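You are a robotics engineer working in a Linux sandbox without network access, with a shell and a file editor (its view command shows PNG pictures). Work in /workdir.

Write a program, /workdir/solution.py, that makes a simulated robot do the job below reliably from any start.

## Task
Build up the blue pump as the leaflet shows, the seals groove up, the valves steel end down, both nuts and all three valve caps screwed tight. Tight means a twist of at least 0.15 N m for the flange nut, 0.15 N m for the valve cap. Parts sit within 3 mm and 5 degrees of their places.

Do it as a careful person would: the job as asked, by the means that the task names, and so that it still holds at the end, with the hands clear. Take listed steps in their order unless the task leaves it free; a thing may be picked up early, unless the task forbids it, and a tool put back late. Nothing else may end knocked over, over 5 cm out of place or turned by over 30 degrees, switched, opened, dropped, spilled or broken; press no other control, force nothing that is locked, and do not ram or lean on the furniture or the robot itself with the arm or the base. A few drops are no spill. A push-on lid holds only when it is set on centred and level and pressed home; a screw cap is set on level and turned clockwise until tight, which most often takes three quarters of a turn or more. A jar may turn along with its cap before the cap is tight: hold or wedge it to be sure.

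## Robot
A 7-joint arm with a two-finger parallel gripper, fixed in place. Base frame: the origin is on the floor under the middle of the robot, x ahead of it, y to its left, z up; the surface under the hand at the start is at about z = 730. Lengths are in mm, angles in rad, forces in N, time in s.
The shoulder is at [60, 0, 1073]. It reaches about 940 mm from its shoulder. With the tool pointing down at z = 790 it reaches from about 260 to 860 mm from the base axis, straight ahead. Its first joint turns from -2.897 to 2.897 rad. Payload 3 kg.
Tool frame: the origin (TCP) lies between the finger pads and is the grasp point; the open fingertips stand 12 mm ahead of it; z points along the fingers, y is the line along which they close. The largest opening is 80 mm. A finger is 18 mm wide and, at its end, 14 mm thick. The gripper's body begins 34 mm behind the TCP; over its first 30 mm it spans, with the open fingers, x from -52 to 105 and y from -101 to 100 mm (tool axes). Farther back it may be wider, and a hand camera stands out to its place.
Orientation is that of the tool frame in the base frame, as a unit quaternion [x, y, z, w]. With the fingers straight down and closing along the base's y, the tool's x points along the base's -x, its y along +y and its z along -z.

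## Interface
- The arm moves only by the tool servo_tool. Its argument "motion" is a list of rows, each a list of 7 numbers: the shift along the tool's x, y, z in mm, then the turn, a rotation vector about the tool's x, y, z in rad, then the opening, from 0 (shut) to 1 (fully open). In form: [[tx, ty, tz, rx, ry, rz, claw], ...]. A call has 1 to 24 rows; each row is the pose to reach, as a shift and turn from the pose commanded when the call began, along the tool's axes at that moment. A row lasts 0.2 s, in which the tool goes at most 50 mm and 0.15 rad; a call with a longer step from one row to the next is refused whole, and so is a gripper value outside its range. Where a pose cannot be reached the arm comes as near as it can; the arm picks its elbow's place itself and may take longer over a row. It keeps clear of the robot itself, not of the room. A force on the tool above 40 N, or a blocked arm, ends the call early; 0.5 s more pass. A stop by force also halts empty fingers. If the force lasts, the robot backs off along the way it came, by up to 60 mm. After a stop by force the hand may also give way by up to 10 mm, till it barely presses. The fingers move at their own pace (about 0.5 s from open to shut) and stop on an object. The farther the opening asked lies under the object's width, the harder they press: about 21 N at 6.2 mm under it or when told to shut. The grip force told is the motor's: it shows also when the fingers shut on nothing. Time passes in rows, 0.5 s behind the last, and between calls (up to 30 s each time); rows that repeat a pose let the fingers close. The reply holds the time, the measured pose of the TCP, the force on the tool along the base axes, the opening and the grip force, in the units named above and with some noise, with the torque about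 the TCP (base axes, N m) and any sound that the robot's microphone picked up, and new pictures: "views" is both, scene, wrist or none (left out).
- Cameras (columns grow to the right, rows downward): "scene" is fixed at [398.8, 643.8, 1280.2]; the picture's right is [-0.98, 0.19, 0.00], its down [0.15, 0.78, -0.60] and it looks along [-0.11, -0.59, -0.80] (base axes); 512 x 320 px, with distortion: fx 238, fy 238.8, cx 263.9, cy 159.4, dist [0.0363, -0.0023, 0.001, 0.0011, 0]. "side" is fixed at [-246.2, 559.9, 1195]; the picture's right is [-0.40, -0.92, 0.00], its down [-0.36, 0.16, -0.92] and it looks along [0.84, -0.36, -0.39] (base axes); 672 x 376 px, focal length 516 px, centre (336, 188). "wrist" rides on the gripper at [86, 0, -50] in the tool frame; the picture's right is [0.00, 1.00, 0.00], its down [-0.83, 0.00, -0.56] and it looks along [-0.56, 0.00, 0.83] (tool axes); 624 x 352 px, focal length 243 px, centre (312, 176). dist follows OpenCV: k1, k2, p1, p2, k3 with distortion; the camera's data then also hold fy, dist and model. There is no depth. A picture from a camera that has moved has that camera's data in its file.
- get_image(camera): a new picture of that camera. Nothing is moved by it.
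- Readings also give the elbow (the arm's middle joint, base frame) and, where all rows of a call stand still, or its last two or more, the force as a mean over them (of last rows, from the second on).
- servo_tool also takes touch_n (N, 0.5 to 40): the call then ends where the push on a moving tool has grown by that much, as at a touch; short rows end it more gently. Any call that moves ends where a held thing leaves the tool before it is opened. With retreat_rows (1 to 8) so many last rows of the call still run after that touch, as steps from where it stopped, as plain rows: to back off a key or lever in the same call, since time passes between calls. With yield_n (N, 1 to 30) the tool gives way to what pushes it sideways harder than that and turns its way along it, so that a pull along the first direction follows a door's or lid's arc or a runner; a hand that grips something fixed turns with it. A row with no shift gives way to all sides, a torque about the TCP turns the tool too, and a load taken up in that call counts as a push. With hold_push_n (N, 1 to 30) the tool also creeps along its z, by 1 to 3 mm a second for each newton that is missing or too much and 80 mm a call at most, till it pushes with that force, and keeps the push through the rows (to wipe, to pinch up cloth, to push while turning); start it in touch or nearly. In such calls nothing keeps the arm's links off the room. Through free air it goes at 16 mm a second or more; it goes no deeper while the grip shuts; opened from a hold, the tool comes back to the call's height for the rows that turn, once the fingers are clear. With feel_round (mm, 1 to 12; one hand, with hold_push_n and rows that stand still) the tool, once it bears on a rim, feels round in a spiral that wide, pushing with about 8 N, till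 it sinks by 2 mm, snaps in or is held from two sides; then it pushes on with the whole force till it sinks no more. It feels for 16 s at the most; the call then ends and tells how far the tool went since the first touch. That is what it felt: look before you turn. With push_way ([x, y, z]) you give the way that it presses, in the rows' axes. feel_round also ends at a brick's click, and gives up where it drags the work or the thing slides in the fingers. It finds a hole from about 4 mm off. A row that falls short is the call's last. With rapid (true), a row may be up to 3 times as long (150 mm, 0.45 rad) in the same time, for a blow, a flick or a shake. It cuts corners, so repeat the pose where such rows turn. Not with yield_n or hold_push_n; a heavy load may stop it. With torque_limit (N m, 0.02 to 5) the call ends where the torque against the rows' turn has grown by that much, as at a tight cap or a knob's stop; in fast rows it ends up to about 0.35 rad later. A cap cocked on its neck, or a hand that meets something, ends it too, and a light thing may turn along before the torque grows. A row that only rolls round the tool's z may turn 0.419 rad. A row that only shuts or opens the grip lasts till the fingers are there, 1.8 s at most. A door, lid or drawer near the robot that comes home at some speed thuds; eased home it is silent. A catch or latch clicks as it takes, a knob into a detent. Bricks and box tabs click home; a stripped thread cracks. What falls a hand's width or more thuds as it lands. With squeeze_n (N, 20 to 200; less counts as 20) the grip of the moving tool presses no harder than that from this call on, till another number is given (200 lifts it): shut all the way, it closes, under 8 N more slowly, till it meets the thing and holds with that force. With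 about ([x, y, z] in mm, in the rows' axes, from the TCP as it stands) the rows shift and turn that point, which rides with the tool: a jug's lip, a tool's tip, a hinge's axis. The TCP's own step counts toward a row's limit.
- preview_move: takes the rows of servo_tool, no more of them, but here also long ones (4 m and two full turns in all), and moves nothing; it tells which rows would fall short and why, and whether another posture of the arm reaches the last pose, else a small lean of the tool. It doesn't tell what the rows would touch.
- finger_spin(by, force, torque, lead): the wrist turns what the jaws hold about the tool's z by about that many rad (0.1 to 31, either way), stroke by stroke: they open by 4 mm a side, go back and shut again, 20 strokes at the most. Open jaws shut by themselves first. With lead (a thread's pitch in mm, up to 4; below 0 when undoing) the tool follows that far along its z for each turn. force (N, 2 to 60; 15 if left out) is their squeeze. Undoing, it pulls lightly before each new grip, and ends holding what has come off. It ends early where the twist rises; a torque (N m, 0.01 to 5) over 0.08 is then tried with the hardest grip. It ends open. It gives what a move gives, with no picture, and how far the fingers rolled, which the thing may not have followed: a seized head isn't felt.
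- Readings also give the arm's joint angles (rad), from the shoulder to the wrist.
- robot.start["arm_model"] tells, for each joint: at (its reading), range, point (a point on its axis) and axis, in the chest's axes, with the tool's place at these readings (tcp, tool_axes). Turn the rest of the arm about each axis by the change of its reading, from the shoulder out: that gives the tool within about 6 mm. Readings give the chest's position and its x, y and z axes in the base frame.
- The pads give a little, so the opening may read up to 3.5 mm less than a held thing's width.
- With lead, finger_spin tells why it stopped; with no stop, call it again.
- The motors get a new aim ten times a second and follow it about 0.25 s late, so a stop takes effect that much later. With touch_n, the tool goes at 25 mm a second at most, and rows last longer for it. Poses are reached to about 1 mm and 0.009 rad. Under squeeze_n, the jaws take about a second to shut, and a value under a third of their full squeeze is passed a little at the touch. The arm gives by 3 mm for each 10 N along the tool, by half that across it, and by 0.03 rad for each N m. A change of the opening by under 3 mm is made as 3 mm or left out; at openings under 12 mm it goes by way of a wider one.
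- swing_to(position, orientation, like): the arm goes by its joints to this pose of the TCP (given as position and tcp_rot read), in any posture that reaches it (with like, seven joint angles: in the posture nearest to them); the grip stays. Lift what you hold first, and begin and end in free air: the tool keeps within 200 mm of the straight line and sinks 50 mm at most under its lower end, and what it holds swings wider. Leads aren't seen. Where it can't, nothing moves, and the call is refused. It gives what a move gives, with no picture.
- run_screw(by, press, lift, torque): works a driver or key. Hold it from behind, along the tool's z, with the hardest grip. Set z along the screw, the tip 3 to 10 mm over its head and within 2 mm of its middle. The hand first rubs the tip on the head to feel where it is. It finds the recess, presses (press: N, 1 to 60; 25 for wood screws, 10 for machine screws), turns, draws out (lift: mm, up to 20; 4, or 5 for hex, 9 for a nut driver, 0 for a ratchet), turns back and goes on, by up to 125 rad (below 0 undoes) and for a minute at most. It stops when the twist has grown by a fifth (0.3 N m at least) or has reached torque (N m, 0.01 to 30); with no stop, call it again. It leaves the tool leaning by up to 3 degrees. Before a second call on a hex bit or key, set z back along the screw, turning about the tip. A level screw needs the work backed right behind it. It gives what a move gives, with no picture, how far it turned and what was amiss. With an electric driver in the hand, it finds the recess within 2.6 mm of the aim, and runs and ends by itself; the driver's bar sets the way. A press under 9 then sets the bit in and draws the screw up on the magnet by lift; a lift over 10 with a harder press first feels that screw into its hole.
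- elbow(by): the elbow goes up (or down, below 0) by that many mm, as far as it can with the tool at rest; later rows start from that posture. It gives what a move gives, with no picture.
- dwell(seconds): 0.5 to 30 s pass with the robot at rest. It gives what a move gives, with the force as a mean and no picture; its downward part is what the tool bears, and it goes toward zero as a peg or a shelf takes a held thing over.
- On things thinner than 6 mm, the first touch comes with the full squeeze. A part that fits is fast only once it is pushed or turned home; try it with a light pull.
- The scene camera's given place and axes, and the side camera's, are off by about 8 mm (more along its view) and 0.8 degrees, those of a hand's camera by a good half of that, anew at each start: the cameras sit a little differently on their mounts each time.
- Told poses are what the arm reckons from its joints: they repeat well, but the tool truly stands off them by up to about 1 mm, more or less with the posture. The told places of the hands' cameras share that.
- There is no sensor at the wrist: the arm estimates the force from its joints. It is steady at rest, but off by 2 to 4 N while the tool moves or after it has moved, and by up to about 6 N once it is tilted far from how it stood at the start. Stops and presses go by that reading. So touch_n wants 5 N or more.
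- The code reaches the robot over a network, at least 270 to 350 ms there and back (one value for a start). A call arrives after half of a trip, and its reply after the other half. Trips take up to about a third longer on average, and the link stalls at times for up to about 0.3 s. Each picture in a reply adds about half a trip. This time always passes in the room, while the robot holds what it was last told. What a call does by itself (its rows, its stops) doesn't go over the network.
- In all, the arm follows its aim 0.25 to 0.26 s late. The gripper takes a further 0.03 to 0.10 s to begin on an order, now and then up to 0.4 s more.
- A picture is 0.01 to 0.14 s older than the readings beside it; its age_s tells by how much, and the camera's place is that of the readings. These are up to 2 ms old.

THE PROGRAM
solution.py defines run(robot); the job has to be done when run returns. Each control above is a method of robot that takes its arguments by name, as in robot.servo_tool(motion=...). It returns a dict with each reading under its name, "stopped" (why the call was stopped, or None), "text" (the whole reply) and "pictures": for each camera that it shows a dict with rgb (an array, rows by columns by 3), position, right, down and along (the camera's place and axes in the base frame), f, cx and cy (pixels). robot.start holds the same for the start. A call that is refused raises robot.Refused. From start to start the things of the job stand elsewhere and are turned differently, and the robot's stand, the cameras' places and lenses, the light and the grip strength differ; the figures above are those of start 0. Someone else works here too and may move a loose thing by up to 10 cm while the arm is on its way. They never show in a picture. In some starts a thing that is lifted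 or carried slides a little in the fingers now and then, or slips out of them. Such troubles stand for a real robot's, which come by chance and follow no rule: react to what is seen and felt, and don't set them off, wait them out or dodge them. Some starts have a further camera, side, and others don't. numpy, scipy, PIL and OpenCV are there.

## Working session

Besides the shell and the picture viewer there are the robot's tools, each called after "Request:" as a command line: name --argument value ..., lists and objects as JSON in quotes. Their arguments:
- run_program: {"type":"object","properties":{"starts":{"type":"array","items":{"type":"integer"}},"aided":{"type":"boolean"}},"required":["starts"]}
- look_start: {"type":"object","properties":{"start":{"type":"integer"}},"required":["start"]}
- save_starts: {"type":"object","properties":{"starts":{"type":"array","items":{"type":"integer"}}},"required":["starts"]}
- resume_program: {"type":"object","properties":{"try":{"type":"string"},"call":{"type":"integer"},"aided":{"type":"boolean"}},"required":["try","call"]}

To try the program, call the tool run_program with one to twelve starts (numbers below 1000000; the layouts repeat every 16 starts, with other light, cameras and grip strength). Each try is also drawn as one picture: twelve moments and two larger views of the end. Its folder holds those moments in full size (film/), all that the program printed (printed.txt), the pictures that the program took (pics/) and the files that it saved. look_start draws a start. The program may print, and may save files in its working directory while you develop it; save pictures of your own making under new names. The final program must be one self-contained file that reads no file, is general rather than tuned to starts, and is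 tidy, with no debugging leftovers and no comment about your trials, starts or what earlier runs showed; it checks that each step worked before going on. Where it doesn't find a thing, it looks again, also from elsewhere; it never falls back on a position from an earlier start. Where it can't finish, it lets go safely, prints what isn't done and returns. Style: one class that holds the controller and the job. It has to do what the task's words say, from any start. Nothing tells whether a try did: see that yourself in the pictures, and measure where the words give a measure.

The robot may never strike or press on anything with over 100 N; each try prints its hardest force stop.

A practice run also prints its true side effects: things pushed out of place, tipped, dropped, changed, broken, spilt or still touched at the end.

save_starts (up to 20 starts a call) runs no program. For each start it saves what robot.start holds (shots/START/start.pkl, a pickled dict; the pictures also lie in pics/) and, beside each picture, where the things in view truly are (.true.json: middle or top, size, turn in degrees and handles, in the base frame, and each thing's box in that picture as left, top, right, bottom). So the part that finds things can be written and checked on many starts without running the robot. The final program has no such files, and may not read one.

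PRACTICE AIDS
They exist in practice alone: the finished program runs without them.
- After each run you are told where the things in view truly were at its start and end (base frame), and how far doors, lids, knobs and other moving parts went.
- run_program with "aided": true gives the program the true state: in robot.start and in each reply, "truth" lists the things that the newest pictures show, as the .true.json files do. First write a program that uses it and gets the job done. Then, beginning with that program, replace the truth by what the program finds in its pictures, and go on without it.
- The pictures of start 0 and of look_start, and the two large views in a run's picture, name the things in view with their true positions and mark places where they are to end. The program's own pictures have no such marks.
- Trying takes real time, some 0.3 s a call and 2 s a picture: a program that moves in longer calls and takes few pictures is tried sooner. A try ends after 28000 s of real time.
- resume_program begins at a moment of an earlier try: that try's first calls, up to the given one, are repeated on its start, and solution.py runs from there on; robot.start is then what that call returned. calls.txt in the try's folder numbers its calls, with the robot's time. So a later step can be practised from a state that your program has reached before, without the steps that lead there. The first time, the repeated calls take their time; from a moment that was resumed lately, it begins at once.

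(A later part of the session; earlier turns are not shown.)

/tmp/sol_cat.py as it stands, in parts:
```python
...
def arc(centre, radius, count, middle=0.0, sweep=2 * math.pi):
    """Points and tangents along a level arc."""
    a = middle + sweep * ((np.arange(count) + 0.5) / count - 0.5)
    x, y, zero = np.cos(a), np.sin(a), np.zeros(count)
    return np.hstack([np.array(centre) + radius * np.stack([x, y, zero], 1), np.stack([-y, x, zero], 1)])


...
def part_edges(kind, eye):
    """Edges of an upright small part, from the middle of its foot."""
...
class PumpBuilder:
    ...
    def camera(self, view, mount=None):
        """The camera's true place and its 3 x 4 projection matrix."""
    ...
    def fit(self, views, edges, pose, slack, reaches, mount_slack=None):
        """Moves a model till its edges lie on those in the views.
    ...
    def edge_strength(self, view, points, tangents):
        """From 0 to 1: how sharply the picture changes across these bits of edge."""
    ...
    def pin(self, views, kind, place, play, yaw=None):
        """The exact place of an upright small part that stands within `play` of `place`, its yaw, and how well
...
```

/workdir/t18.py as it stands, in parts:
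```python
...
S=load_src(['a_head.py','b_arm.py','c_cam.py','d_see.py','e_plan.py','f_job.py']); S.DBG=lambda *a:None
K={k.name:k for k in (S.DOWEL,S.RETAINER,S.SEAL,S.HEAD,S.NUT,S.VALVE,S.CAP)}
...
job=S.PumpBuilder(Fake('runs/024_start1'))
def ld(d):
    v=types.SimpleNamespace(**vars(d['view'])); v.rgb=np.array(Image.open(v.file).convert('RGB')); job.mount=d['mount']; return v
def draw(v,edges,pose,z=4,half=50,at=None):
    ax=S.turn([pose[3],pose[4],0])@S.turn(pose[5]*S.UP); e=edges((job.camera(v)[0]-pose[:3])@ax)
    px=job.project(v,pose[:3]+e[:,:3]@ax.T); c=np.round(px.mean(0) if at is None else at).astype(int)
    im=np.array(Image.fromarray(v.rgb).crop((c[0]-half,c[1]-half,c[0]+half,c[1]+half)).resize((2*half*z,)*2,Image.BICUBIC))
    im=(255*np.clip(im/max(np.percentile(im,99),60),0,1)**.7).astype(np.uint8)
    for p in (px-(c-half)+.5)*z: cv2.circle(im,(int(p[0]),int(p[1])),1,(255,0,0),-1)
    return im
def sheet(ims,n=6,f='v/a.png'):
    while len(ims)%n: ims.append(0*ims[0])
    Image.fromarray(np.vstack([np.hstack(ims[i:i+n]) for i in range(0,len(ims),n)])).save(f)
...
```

View /workdir/v/a.png

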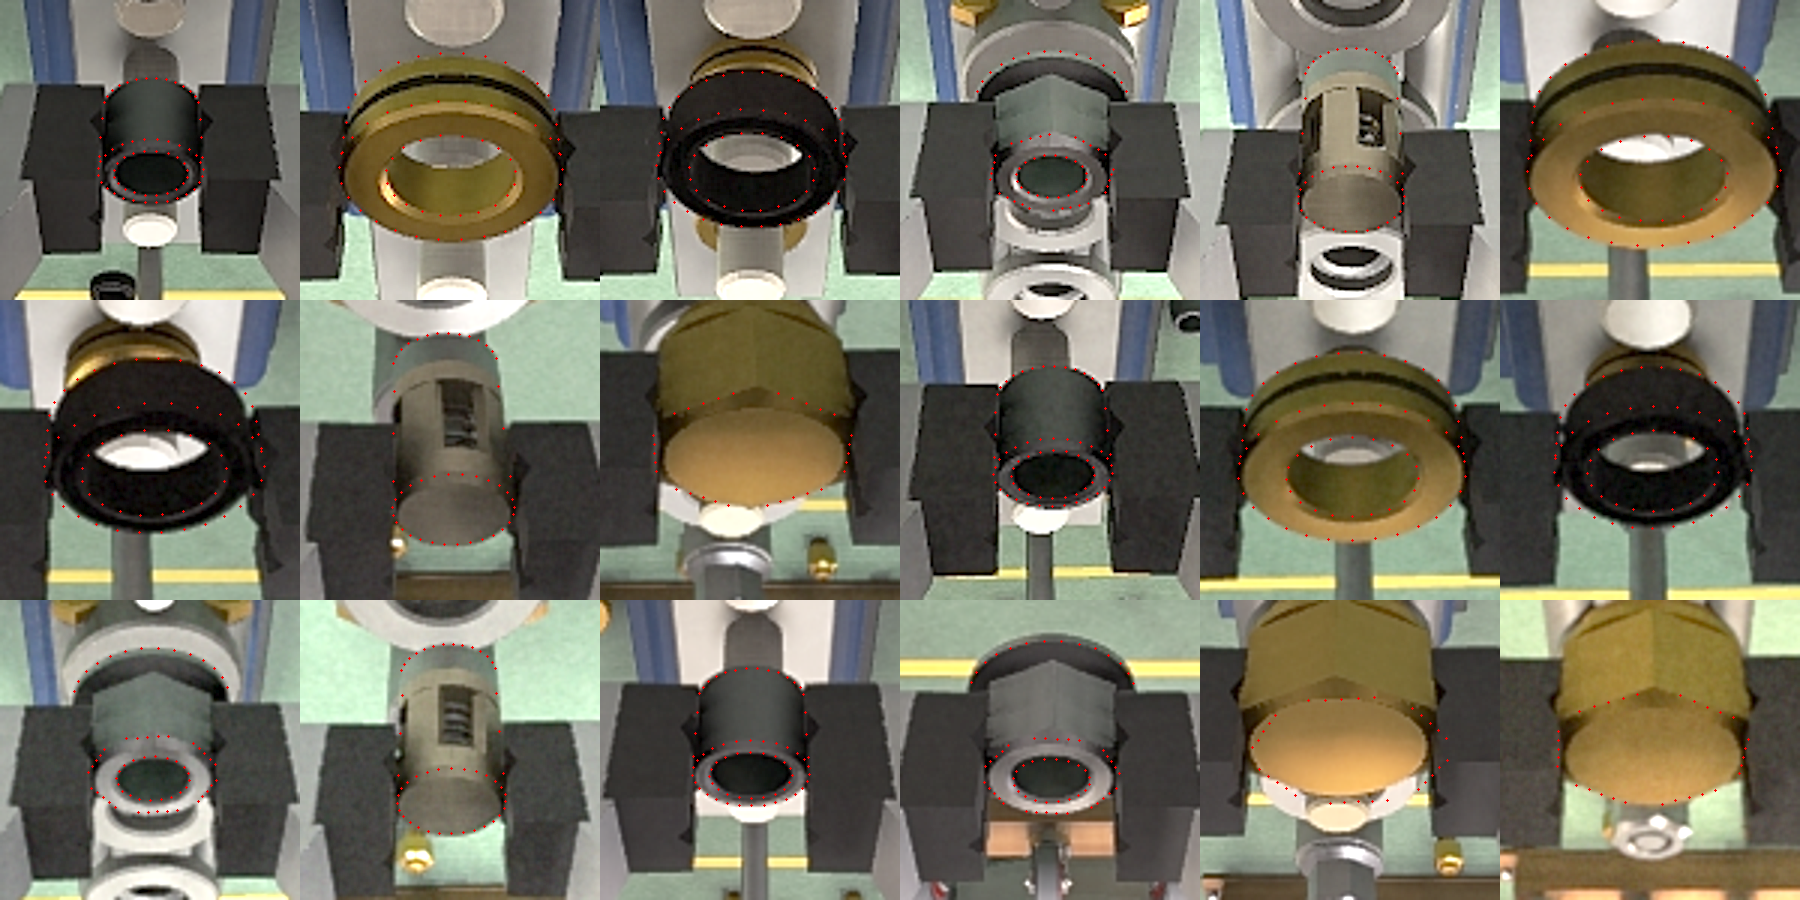

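```bash
cd /workdir && cat > t19.py <<'EOF'
from t18 import *
R=collections.defaultdict(list); ref=None
for d in D:
    if d['tag']=='look': continue
    k=K[d['kind']]; v=ld(d)
    if d['tag']=='shut': h=d['tcp'][2]-730
    if d['lean'] @ d['lean']>.002: continue
    if k is S.HEAD:
        pose,sh=job.fit([v],S.head_edges,[*(d['tcp']-h*S.UP),0,0,d['yaw']+np.pi/2],[4,4,0,0,0,.03],(12,8,5,3,2)); place=pose[:3]; st=np.degrees(pose[5]-d['yaw']-np.pi/2)
    else: place,yaw,st,sh=job.pin([v],k,d['tcp']-h*S.UP,5)
    off=(place-d['tcp'])@d['axes']; tr=(np.array(d['t']['centre'])-d['tcp'])@d['axes']
    if d['tag']=='shut': ref=off,st,sh
    else:
        R[k.name].append([off[0],off[0]-ref[0][0],off[0]-tr[0],st,ref[1],sh,ref[2]])
        if abs(off[0])>2 or abs(off[0]-ref[0][0])>1.2: print(d['run'],k.name,v.call,np.array(R[k.name][-1]).round(2),tr)
print('x, x-ref, x-true, strength, ref strength, share, ref share')
for k,r in R.items(): r=np.array(r); print(k,len(r),'\n mean',r.mean(0).round(2),'\n sd  ',r.std(0).round(2),'\n min ',r.min(0).round(2))
EOF
python3 t19.py
```

```text
runs/024_start1 seal 249 [-2.86 -0.97 -3.35  0.69  0.57  0.8   0.59] [0.488 0.389 8.001]
runs/024_start1 seal 279 [-1.77 -1.41 -1.31  0.69  0.77  0.66  0.82] [-0.457  0.486 10.103]
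runs/024_start1 nut 430 [ 0.57  1.48 -0.76  0.77  0.89  0.87  0.54] [ 1.325 -0.33   9.295]
runs/025_start10 seal 295 [-3.07 -1.23 -2.39  0.7   0.69  0.59  0.53] [-0.68   0.139  7.203]
runs/025_start10 valve 465 [-1.17 -1.83 -0.2   0.54  0.42  0.56  0.46] [-0.976  0.372 15.6  ]
runs/025_start10 cap 520 [-2.14 -0.97 -0.77  0.6   0.62  0.71  0.88] [-1.369  0.    10.804]
runs/025_start14 valve 448 [0.11 5.85 0.65 0.55 0.36 0.78 0.46] [-0.538  0.553 15.401]
runs/025_start2 dowel 96 [-1.88 -1.64 -2.22  0.73  0.66  0.53  0.85] [ 0.342 -0.011  8.298]
runs/025_start2 retainer 170 [-1.84 -1.28 -1.55  0.67  0.8   0.5   0.79] [-0.287 -0.32   8.799]
runs/025_start2 seal 303 [-2.52 -0.6  -1.31  0.72  0.76  0.48  0.64] [-1.214  0.114  8.298]
runs/025_start2 nut 619 [-1.85 -1.28 -1.48  0.76  0.73  0.61  0.79] [-0.365  0.327 10.001]
runs/025_start2 valve 645 [-1.56  3.85 -0.63  0.52  0.45  0.64  0.32] [-0.93   0.106 14.999]
runs/025_start2 valve 673 [-1.17  4.84 -0.92  0.52  0.44  0.62  0.54] [-0.253 -0.195 15.   ]
runs/025_start2 valve 696 [-6.86 -0.35 -5.78  0.51  0.37  0.58  0.44] [-1.085 -0.147 15.299]
runs/025_start2 cap 724 [-2.58 -3.03 -2.53  0.64  0.73  0.69  0.71] [-0.045 -0.987 10.3  ]
runs/025_start4 retainer 123 [1.16 1.52 1.97 0.62 0.71 0.57 0.71] [-0.813  0.129  9.603]
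runs/025_start4 seal 207 [-2.31 -0.42 -1.64  0.68  0.59  0.52  0.64] [-0.677  0.589  9.4  ]
runs/025_start4 nut 375 [0.75 2.01 0.84 0.75 0.73 0.71 0.52] [-0.091 -0.466  9.999]
runs/025_start4 valve 433 [-1.08  5.3  -0.29  0.49  0.45  0.44  0.58] [-0.792  0.605 15.301]
runs/025_start4 valve 462 [-0.91  5.57 -0.6   0.49  0.4   0.5   0.44] [-0.311  0.649 15.102]
runs/025_start9 head 252 [-2.03 -1.81  1.07  0.56 -0.19  0.49  0.59] [-3.104 -0.182 17.082]
runs/025_start9 head 436 [ 1.4   1.35  2.04  0.7  -0.74  0.41  0.51] [-0.64  -0.725 17.702]
x, x-ref, x-true, strength, ref strength, share, ref share
dowel 13 
 mean [-0.59 -0.33 -0.28  0.71  0.69  0.72  0.74] 
 sd   [0.7  0.74 0.91 0.03 0.04 0.11 0.1 ] 
 min  [-1.88 -1.64 -2.22  0.66  0.59  0.53  0.48]
retainer 17 
 mean [-0.24 -0.03  0.32  0.65  0.78  0.72  0.79] 
 sd   [0.9  0.75 0.85 0.03 0.03 0.11 0.11] 
 min  [-1.84 -1.28 -1.55  0.6   0.71  0.5   0.6 ]
seal 15 
 mean [-1.27 -0.47 -0.72  0.71  0.69  0.64  0.67] 
 sd   [1.02 0.54 1.17 0.02 0.06 0.08 0.09] 
 min  [-3.07 -1.41 -3.35  0.68  0.57  0.48  0.52]
head 31 
 mean [-0.21 -0.06  0.05  0.13  0.    0.55  0.63] 
 sd   [0.61 0.53 0.88 0.38 0.35 0.09 0.07] 
 min  [-2.03 -1.81 -2.51 -0.72 -0.74  0.29  0.46]
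nut 10 
 mean [-0.79  0.04 -0.47  0.74  0.77  0.68  0.69] 
 sd   [0.89 0.99 0.86 0.04 0.05 0.1  0.1 ] 
 min  [-1.85 -1.28 -1.67  0.68  0.73  0.55  0.52]
valve 14 
 mean [-1.03  1.64 -0.59  0.53  0.44  0.62  0.56] 
 sd   [1.81 2.68 1.52 0.04 0.05 0.11 0.13] 
 min  [-6.86 -1.83 -5.78  0.45  0.36  0.37  0.32]
cap 8 
 mean [-0.49 -0.48  0.16  0.6   0.73  0.78  0.82] 
 sd   [1.14 1.08 1.2  0.04 0.05 0.11 0.13] 
 min  [-2.58 -3.03 -2.53  0.54  0.62  0.62  0.61]
```

```bash
cd /workdir && cat > t20.py <<'EOF'
from t18 import *
rs=np.arange(3,17.1,.25); ims=[]
for name in ('valve','cap','nut','seal'):
  k=K[name]; zs=np.arange(-1,k.height+2,.25); row=[]
  for part in ('near','far'):
    acc=0;n=0
    for d in D:
        if d['kind']!=name or d['t']['tilt']>1 or d['tag']!='look': continue
        v=ld(d); foot=np.array(d['t']['centre'],float); foot[2]=730
        e=job.camera(v)[0]-foot; a=np.arctan2(e[1],e[0])+(np.pi if part=='far' else 0)
        E=np.array([S.arc(foot+z*S.UP,r,14,a,2.9) for z in zs for r in rs])
        s,c=job.edge_strength(v,E[...,:3],E[...,3:]); acc=acc+s.mean(1).reshape(len(zs),len(rs)); n+=1
    acc/=n; pk=(acc==cv2.dilate(acc,np.ones((9,9))))&(acc>.45)
    print(name,part,n,[(float(rs[j]),float(zs[i]),round(float(acc[i,j]),2)) for i,j in np.argwhere(pk)])
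EOF
python3 t20.py
cat > t21.py <<'EOF'
from t18 import *
ims=[]
for name in ('valve','cap'):
  k=K[name]; L=[d for d in D if d['kind']==name and d['tag']=='look'][:12]
  for d in L:
    v=ld(d); foot=np.array(d['t']['centre'],float); foot[2]=730
    place,yaw,st,sh=job.pin([v],k,foot,4)
    im=draw(v,lambda eye:S.part_edges(k,eye),np.array([*place,0,0,yaw]),4,36); cv2.putText(im,f'{(place-foot)@d["axes"][:,0]:.1f} {st:.2f} {sh:.2f}',(3,14),0,.5,(255,255,0)); ims.append(im)
sheet(ims)
EOF
python3 t21.py
```

```text
valve near 15 [(8.0, 5.5, 0.63), (8.25, 23.25, 0.7)]
valve far 15 [(7.75, 23.25, 0.76)]
cap near 9 [(11.0, -0.75, 0.58), (12.75, 3.5, 0.63), (3.25, 3.75, 0.52), (9.25, 12.75, 0.65), (12.5, 17.25, 0.62)]
cap far 9 [(12.5, 17.5, 0.67)]
nut near 19 [(11.25, 0.5, 0.68), (9.0, 3.75, 0.47), (4.0, 5.75, 0.54), (11.75, 7.75, 0.52), (6.0, 8.25, 0.58), (7.0, 10.0, 0.59), (4.0, 12.5, 0.85)]
nut far 19 [(11.5, 5.5, 0.46), (10.0, 11.75, 0.6), (5.5, 12.75, 0.82), (7.75, 14.0, 0.58)]
seal near 15 [(16.5, -1.0, 0.45), (14.0, 0.25, 0.8), (10.25, 7.75, 0.78), (12.25, 8.25, 0.77)]
seal far 15 [(8.5, 2.0, 0.52), (11.75, 4.25, 0.73), (9.25, 7.5, 0.79), (12.75, 8.0, 0.89)]
```

View /workdir/v/a.png

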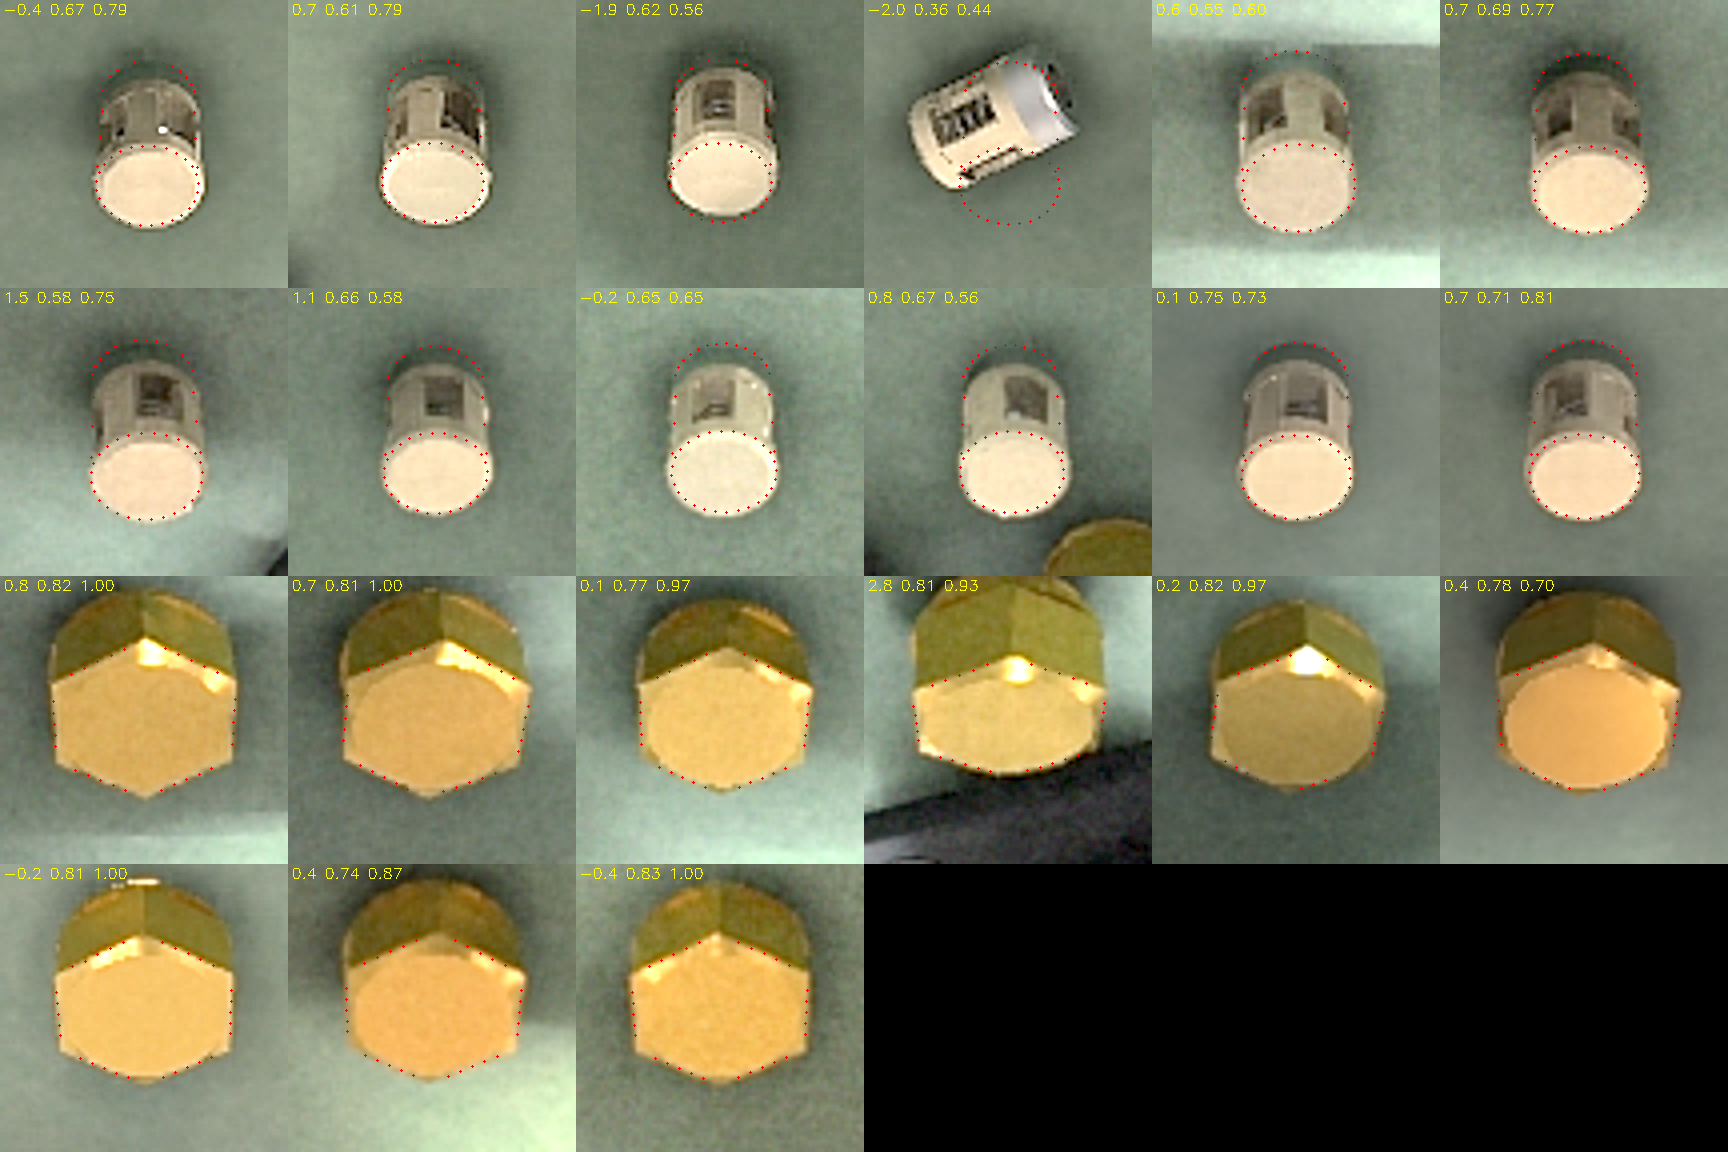

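```bash
cd /workdir && cat mk.sh && wc -l src/*.py && cat src/a_head.py src/b_arm.py
```

```text
cd /workdir && cat src/a_head.py src/b_arm.py src/c_cam.py src/d_see.py src/e_plan.py src/f_job.py src/dev.py > solution.py && python3 -m py_compile solution.py
  206 src/a_head.py
   99 src/b_arm.py
  250 src/c_cam.py
  233 src/d_see.py
   69 src/dev.py
   70 src/e_plan.py
  290 src/f_job.py
   19 src/z_tmp.py
 1236 total
"""Builds up the blue triplex pump: dowels, retainers, seals, head, nuts, valves and caps."""
import math
from types import SimpleNamespace

import cv2
import numpy as np
from scipy import ndimage
from scipy.spatial.transform import Rotation

# Lengths in mm, angles in rad. Heights are in the base frame.
BENCH = 730.0
PLATE = BENCH + 64               # the pump's face, which carries the plungers and the studs
PLUNGER_TOP = PLATE + 28
STUD_TOP = PLATE + 63
HEAD_HEIGHT = 49.0
HEAD_TOP = PLATE + HEAD_HEIGHT
PLUNGERS = (-50.0, 0.0, 50.0)    # places along the pump, from its middle
STUDS = (-92.0, 92.0)
TRAVEL = STUD_TOP + 48           # the TCP's height on the way, clear of the studs
FINGERTIP = 12.0                 # how far the fingertips stand ahead of the TCP
SHOULDER = np.array([60.0, 0.0, 1073.0])
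UP = np.array([0.0, 0.0, 1.0])
LEVEL = np.zeros(3)
MOUNT_SLACK = np.array([8, 8, 12, 0.015, 0.015, 0.015, 0.004])    # how far the hand camera's data may be off


def kind_of_part(name, rings, bore, flats, grip, looks):
    """`rings` gives radius and height from the foot to the top. `grip` gives the TCP's height above the foot and
    the opening that the jaws read when they hold it. `looks` gives, against the mat, the ranges of the lightness
    and the warmth of its rim and of the lightness of its middle."""
    return SimpleNamespace(name=name, rings=rings, radius=rings[0][0], height=rings[-1][1], bore=bore, flats=flats,
                           grip_height=grip[0], grip_width=grip[1], looks=np.array(looks))


DOWEL = kind_of_part('dowel', ((7.5, 0), (7.5, 12)), 5.3, 0, (14, 14), ((-0.7, 0.4), (-0.1, 0.4), (-3, -0.5)))
RETAINER = kind_of_part('retainer', ((16, 0), (16, 10)), 9.3, 0, (14, 31), ((-0.3, 2), (0.2, 2), (-3, -0.2)))
SEAL = kind_of_part('seal', ((14, 0), (14, 8)), 9.25, 0, (13.5, 26), ((-3, -0.7), (-0.1, 0.4), (-3, -0.2)))
NUT = kind_of_part('nut', ((12, 0), (12, 2.5), (9, 14)), 5, 17, (17, 16.2), ((-0.2, 0.7), (-0.1, 0.2), (-3, -0.5)))
VALVE = kind_of_part('valve', ((8, 0), (7.6, 24)), 0, 0, (27, 14.6), ((0.55, 2), (0.15, 0.55), (0.5, 2)))
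CAP = kind_of_part('cap', ((13, 0), (13, 19)), 0, 24, (20, 23.2), ((-0.3, 2), (0.6, 2), (-0.3, 2)))
HEAD = kind_of_part('head', ((27, 0), (27, HEAD_HEIGHT)), 0, 0, (41, 47.2), ())
JET = kind_of_part('stray jet', ((7, 0), (9, 7), (9, 13), (6, 20)), 0, 0, (0, 0), ((-0.3, 2), (0.6, 2), (-0.5, 2)))
UNKNOWN = kind_of_part('unknown thing', ((17, 0), (17, 26)), 0, 0, (0, 0), ())


def turn(vector):
    return Rotation.from_rotvec(vector).as_matrix()


def heading(angle):
    return np.array([math.cos(angle), math.sin(angle), 0.0])


def bearing(position):
    """The direction in which the arm points to reach a place."""
    return math.atan2(position[1] - SHOULDER[1], position[0] - SHOULDER[0])


def wrap(angle):
    return (angle + math.pi) % (2 * math.pi) - math.pi


def at_height(position, z):
    return np.array([position[0], position[1], z], float)


def ramp(value, low, high):
    return np.clip((value - low) / (high - low), 0, 1)


def blur(image, sigma):
    """A wide Gaussian blur, worked out at a quarter of the size."""
    small = cv2.resize(image, None, fx=0.25, fy=0.25, interpolation=cv2.INTER_AREA)
    return cv2.resize(cv2.GaussianBlur(small, (0, 0), sigma / 4), image.shape[1::-1])


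def disc(radius):
    size = 2 * round(radius) + 1
    return cv2.getStructuringElement(cv2.MORPH_ELLIPSE, (size, size))


def box(half_x, half_y, low, high):
    return np.array([(x, y, z) for x in (-half_x, half_x) for y in (-half_y, half_y) for z in (low, high)], float)


def post(y, radius, low, high):
    return np.vstack([arc((0, y, z), radius, 10)[:, :3] for z in (low, high)])


def tool_axes(yaw, lean=LEVEL):
    """Fingers down and the hand camera looking toward `yaw`; `lean` rolls and pitches the hand from there."""
    return turn(yaw * UP) @ turn(lean) @ np.diag([-1.0, 1.0, -1.0])


def pitched(angle):
    """The lean that lifts the hand camera and tips its view down, toward the vertical."""
    return np.array([0.0, angle, 0.0])


def stretch(position, axes):
    """The distance from the shoulder to the wrist at this pose; 719 with the arm straight."""
    last_joint = position - 207 * axes[:, 2] - SHOULDER
    axial = last_joint @ axes[:, 2]
    return math.hypot(math.sqrt(last_joint @ last_joint - axial ** 2) - 88, axial)


def hand_points(opening):
    """Points on the fingers, the gripper's body, its camera and the wrist, in the tool frame."""
    def sheet(xs, ys, zs, spacing=6):
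        spans = [np.linspace(*span, 1 + math.ceil((span[1] - span[0]) / spacing)) for span in (xs, ys, zs)]
        return np.stack(np.meshgrid(*spans), -1).reshape(-1, 3)

    finger = np.vstack([sheet((-9, 9), (opening / 2, opening / 2 + thick), (z, z), 5)
                        for thick, z in ((14, 12), (18, 2), (22, -8), (26, -18))])
    return np.vstack([
        finger, finger * [1, -1, 1], sheet((-22, 22), (-102, 102), (-34, -34)),
        sheet((-32, 32), (-60, 60), (-45, -45), 8), sheet((-26, 26), (-102, 102), (-115, -55), 30),
        sheet((-52, -30), (-15, 15), (-43, -43)), sheet((76, 110), (-15, 15), (-45, -45)),
        sheet((-52, 110), (-15, 15), (-84, -72), 15), *[arc((0, 0, z), 50, 16)[:, :3] for z in (-120, -170, -220)]])


def segment(a, b, count):
    """Points and tangents along a straight edge."""
    a, b = np.array(a, float), np.array(b, float)
    along = (np.arange(count)[:, None] + 0.5) / count
    return np.hstack([a + (b - a) * along, np.tile((b - a) / np.linalg.norm(b - a), (count, 1))])


def arc(centre, radius, count, middle=0.0, sweep=2 * math.pi):
    """Points and tangents along a level arc."""
    a = middle + sweep * ((np.arange(count) + 0.5) / count - 0.5)
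    x, y, zero = np.cos(a), np.sin(a), np.zeros(count)
    return np.hstack([np.array(centre) + radius * np.stack([x, y, zero], 1), np.stack([-y, x, zero], 1)])


def flanks(centre, radius, low, high, count, eye):
    """The two outline edges of an upright cylinder, as seen from `eye`."""
    toward = eye[:2] - centre
    facing = math.atan2(toward[1], toward[0])
    aside = math.acos(min(1.0, radius / np.linalg.norm(toward)))
    feet = [centre + radius * heading(facing + side)[:2] for side in (-aside, aside)]
    return np.vstack([segment((*foot, low), (*foot, high), count) for foot in feet])


def slab(half_x, half_y, low, high, eye, spacing=5.0):
    """The outline of a flat box: its lower edges on the sides that face `eye`, else its upper ones."""
    corners = [(half_x, -half_y), (half_x, half_y), (-half_x, half_y), (-half_x, -half_y)]
    facing = [eye[0] > half_x, eye[1] > half_y, eye[0] < -half_x, eye[1] < -half_y]
    edges = []
    for a, b, near in zip(corners, corners[1:] + corners[:1], facing):
        z = low if near else high
        edges.append(segment((*a, z), (*b, z), int(math.dist(a, b) / spacing)))
    return np.vstack(edges)


def unhidden(edges, eye, half_x, half_y, z):
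    """Drops the edge points that a level rectangle at height z hides from `eye`."""
    share = (z - edges[:, 2]) / (eye[2] - edges[:, 2])
    crossing = edges[:, :2] + share[:, None] * (eye[:2] - edges[:, :2])
    return edges[(share <= 0) | (abs(crossing[:, 0]) > half_x) | (abs(crossing[:, 1]) > half_y)]


def pump_edges(eye):
    """Edges of the bare pump; x across it, y along it, z above the bench."""
    base = unhidden(unhidden(slab(52, 112, 2, 6.7, eye), eye, 27, 109, 58), eye, 39, 88, 37)
    plungers = [arc((0, y, 90.6), 9, 24) for y in PLUNGERS]
    studs = [flanks(np.array([0, y]), 4.8, 71, 121, 10, eye) for y in STUDS]
    return np.vstack([base, slab(24.15, 106.1, 51.6, 63.9, eye), *plungers, *studs])


def head_edges(eye):
    """Edges on top of the head, in the same axes."""
    bosses = [arc((0, y, HEAD_HEIGHT), radius, 24) for y in PLUNGERS for radius in (20, 12)]
    ears = [arc((0, y, HEAD_HEIGHT), radius, 16) for y in STUDS for radius in (12.5, 5.4)]
    return np.vstack(bosses + ears)


def hexagon(flats, z):
    corners = [(*(flats / math.sqrt(3) * heading(k * math.pi / 3))[:2], z) for k in range(7)]
    return np.vstack([segment(a, b, 7)[1:-1] for a, b in zip(corners, corners[1:])])


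def part_edges(kind, eye):
    """Edges of an upright small part, from the middle of its foot."""
    top = kind.rings[-1][0]
    edges = [hexagon(kind.flats, kind.height - 0.85) if kind.flats else arc((0, 0, kind.height - 0.6), top, 28)]
    if kind is not CAP:
        edges.append(arc((0, 0, 0.7), kind.radius, 14, math.atan2(eye[1], eye[0]), 2.8))
    if kind.bore:
        edges.append(arc((0, 0, kind.height - 0.4), kind.bore, 20))
    if not kind.flats and np.hypot(*eye[:2]) > 0.3 * eye[2]:
        edges.append(flanks(np.zeros(2), top, 1, kind.height - 1, 3, eye))
    return np.vstack(edges)


def pump_solids():
    """Convex bodies that make up the bare pump."""
    return [box(52, 112, 0, 7), box(40, 92, 0, 48), box(25, 107, 0, 64), box(12, 122, 0, 45),
            *[post(y, 9.5, 64, 92) for y in PLUNGERS], *[post(y, 5.5, 64, 127) for y in STUDS]]


def head_solids(foot):
    return [box(25, 77, foot, foot + HEAD_HEIGHT), *[post(y, 13.5, foot, foot + HEAD_HEIGHT) for y in STUDS],
            box(9, 92, foot, foot + HEAD_HEIGHT)]


class PumpBuilder:
    """Moves the arm, reads the pictures and does the job."""

    def __init__(self, robot):
        self.robot = robot
        self.note(robot.start)
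        self.opening = self.width
        self.mount = np.zeros(7)     # the hand camera's error: shift, turn, focal length
        self.pump = None             # middle of the pump's foot
        self.back = None             # direction from the bench's front to its back
        self.mat = None              # colour of the mat
        self.bench = None            # grid over the bench, for the three maps that follow
        self.tape = None             # where the yellow lines run
        self.bare = None             # where nothing big stands on the mat
        self.fixed = None            # how tall the big things are
        self.things = []             # the loose things on the bench
        self.surveys = 0
        self.held = None
        self.head_on = False

    # ------------------------------------------------------------------ arm

    def note(self, reply):
        """Keeps the readings of a reply. Yaw is unwrapped to the range that the last joint allows."""
        self.stopped = reply.get('stopped') or ('out of reach' if 'out of reach' in reply.get('text', '') else '')
        self.position = np.array(reply['position'], float)
        self.axes = Rotation.from_quat(reply['tcp_rot']).as_matrix()
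        self.width = reply['gripper_width']
        self.squeeze = reply['grasp_force']
        self.force = np.array(reply['wrist_force'], float)
        pointing = self.axes[:, 2]
        tip = np.cross(-UP, pointing)
        tip *= math.acos(np.clip(-pointing[2], -1, 1)) / max(np.linalg.norm(tip), 1e-9)
        looking = -(turn(-tip) @ self.axes)[:, 0]
        self.yaw = self.unwrap(math.atan2(looking[1], looking[0]), self.position)
        self.lean = tip @ turn(self.yaw * UP)
        return reply

    @staticmethod
    def unwrap(yaw, position):
        middle = bearing(position) + 0.79
        return middle + wrap(yaw - middle)

    def rows(self, poses, origin):
        """Poses in the base frame as rows of a call that begins at the pose `origin`."""
        position, axes = origin
        return [[*map(float, axes.T @ (p - position)), *map(float, Rotation.from_matrix(axes.T @ r).as_rotvec()),
                 float(np.clip(self.opening / 80, 0, 1))] for p, r in poses]

    def follow(self, poses, **options):
        """Runs through the poses. Tells whether it got to the last one without a stop."""
        origin = self.position, self.axes
        for first in range(0, len(poses), 20):
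            chunk = poses[first:first + 20]
            self.note(self.robot.servo_tool(motion=self.rows(chunk, origin), views='none', **options))
            if self.stopped:
                return False
            origin = chunk[-1]
        return True

    @staticmethod
    def line(start, end, step):
        """Poses between two stations, each given as position, yaw and lean."""
        (p0, yaw0, lean0), (p1, yaw1, lean1) = start, end
        swing = abs(yaw1 - yaw0) + np.linalg.norm(lean1 - lean0)
        count = max(1, math.ceil(np.linalg.norm(p1 - p0) / step), math.ceil(swing / 0.135))
        return [(p0 + (p1 - p0) * t, tool_axes(yaw0 + (yaw1 - yaw0) * t, lean0 + (lean1 - lean0) * t))
                for t in np.arange(1, count + 1) / count]

    def go(self, position, yaw, lean=LEVEL, step=45.0, **options):
        """A straight move. It carries on where the robot stops it for a grip that has gone slack."""
        end = np.array(position, float), self.unwrap(yaw, position), lean
        for _ in range(8):
            self.follow(self.line((self.position, self.yaw, self.lean), end, step), **options)
            if 'left the tool' not in self.stopped:
                break
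        return not self.stopped

    def to_height(self, z, step, **options):
        return self.go(at_height(self.position, z), self.yaw, self.lean, step, **options)

    def settle(self, position, yaw, lean=LEVEL, tolerance=0.45):
        """Works off the small error that a move leaves."""
        axes = tool_axes(yaw, lean)
        for _ in range(5):
            off = position - self.position
            twist = Rotation.from_matrix(axes @ self.axes.T).as_rotvec()
            if np.linalg.norm(off[:2]) < tolerance and abs(off[2]) < 0.8 and np.linalg.norm(twist) < 0.009:
                return
            gain = min(0.7, 30 / np.linalg.norm(off), 0.1 / max(np.linalg.norm(twist), 1e-9))
            self.follow([(self.position + gain * off, turn(gain * twist) @ self.axes)])

    def stay(self, rows, **options):
        return self.follow([(self.position, self.axes)] * rows, **options)

    def jaws(self, opening):
        self.opening = opening
        self.stay(3)
```

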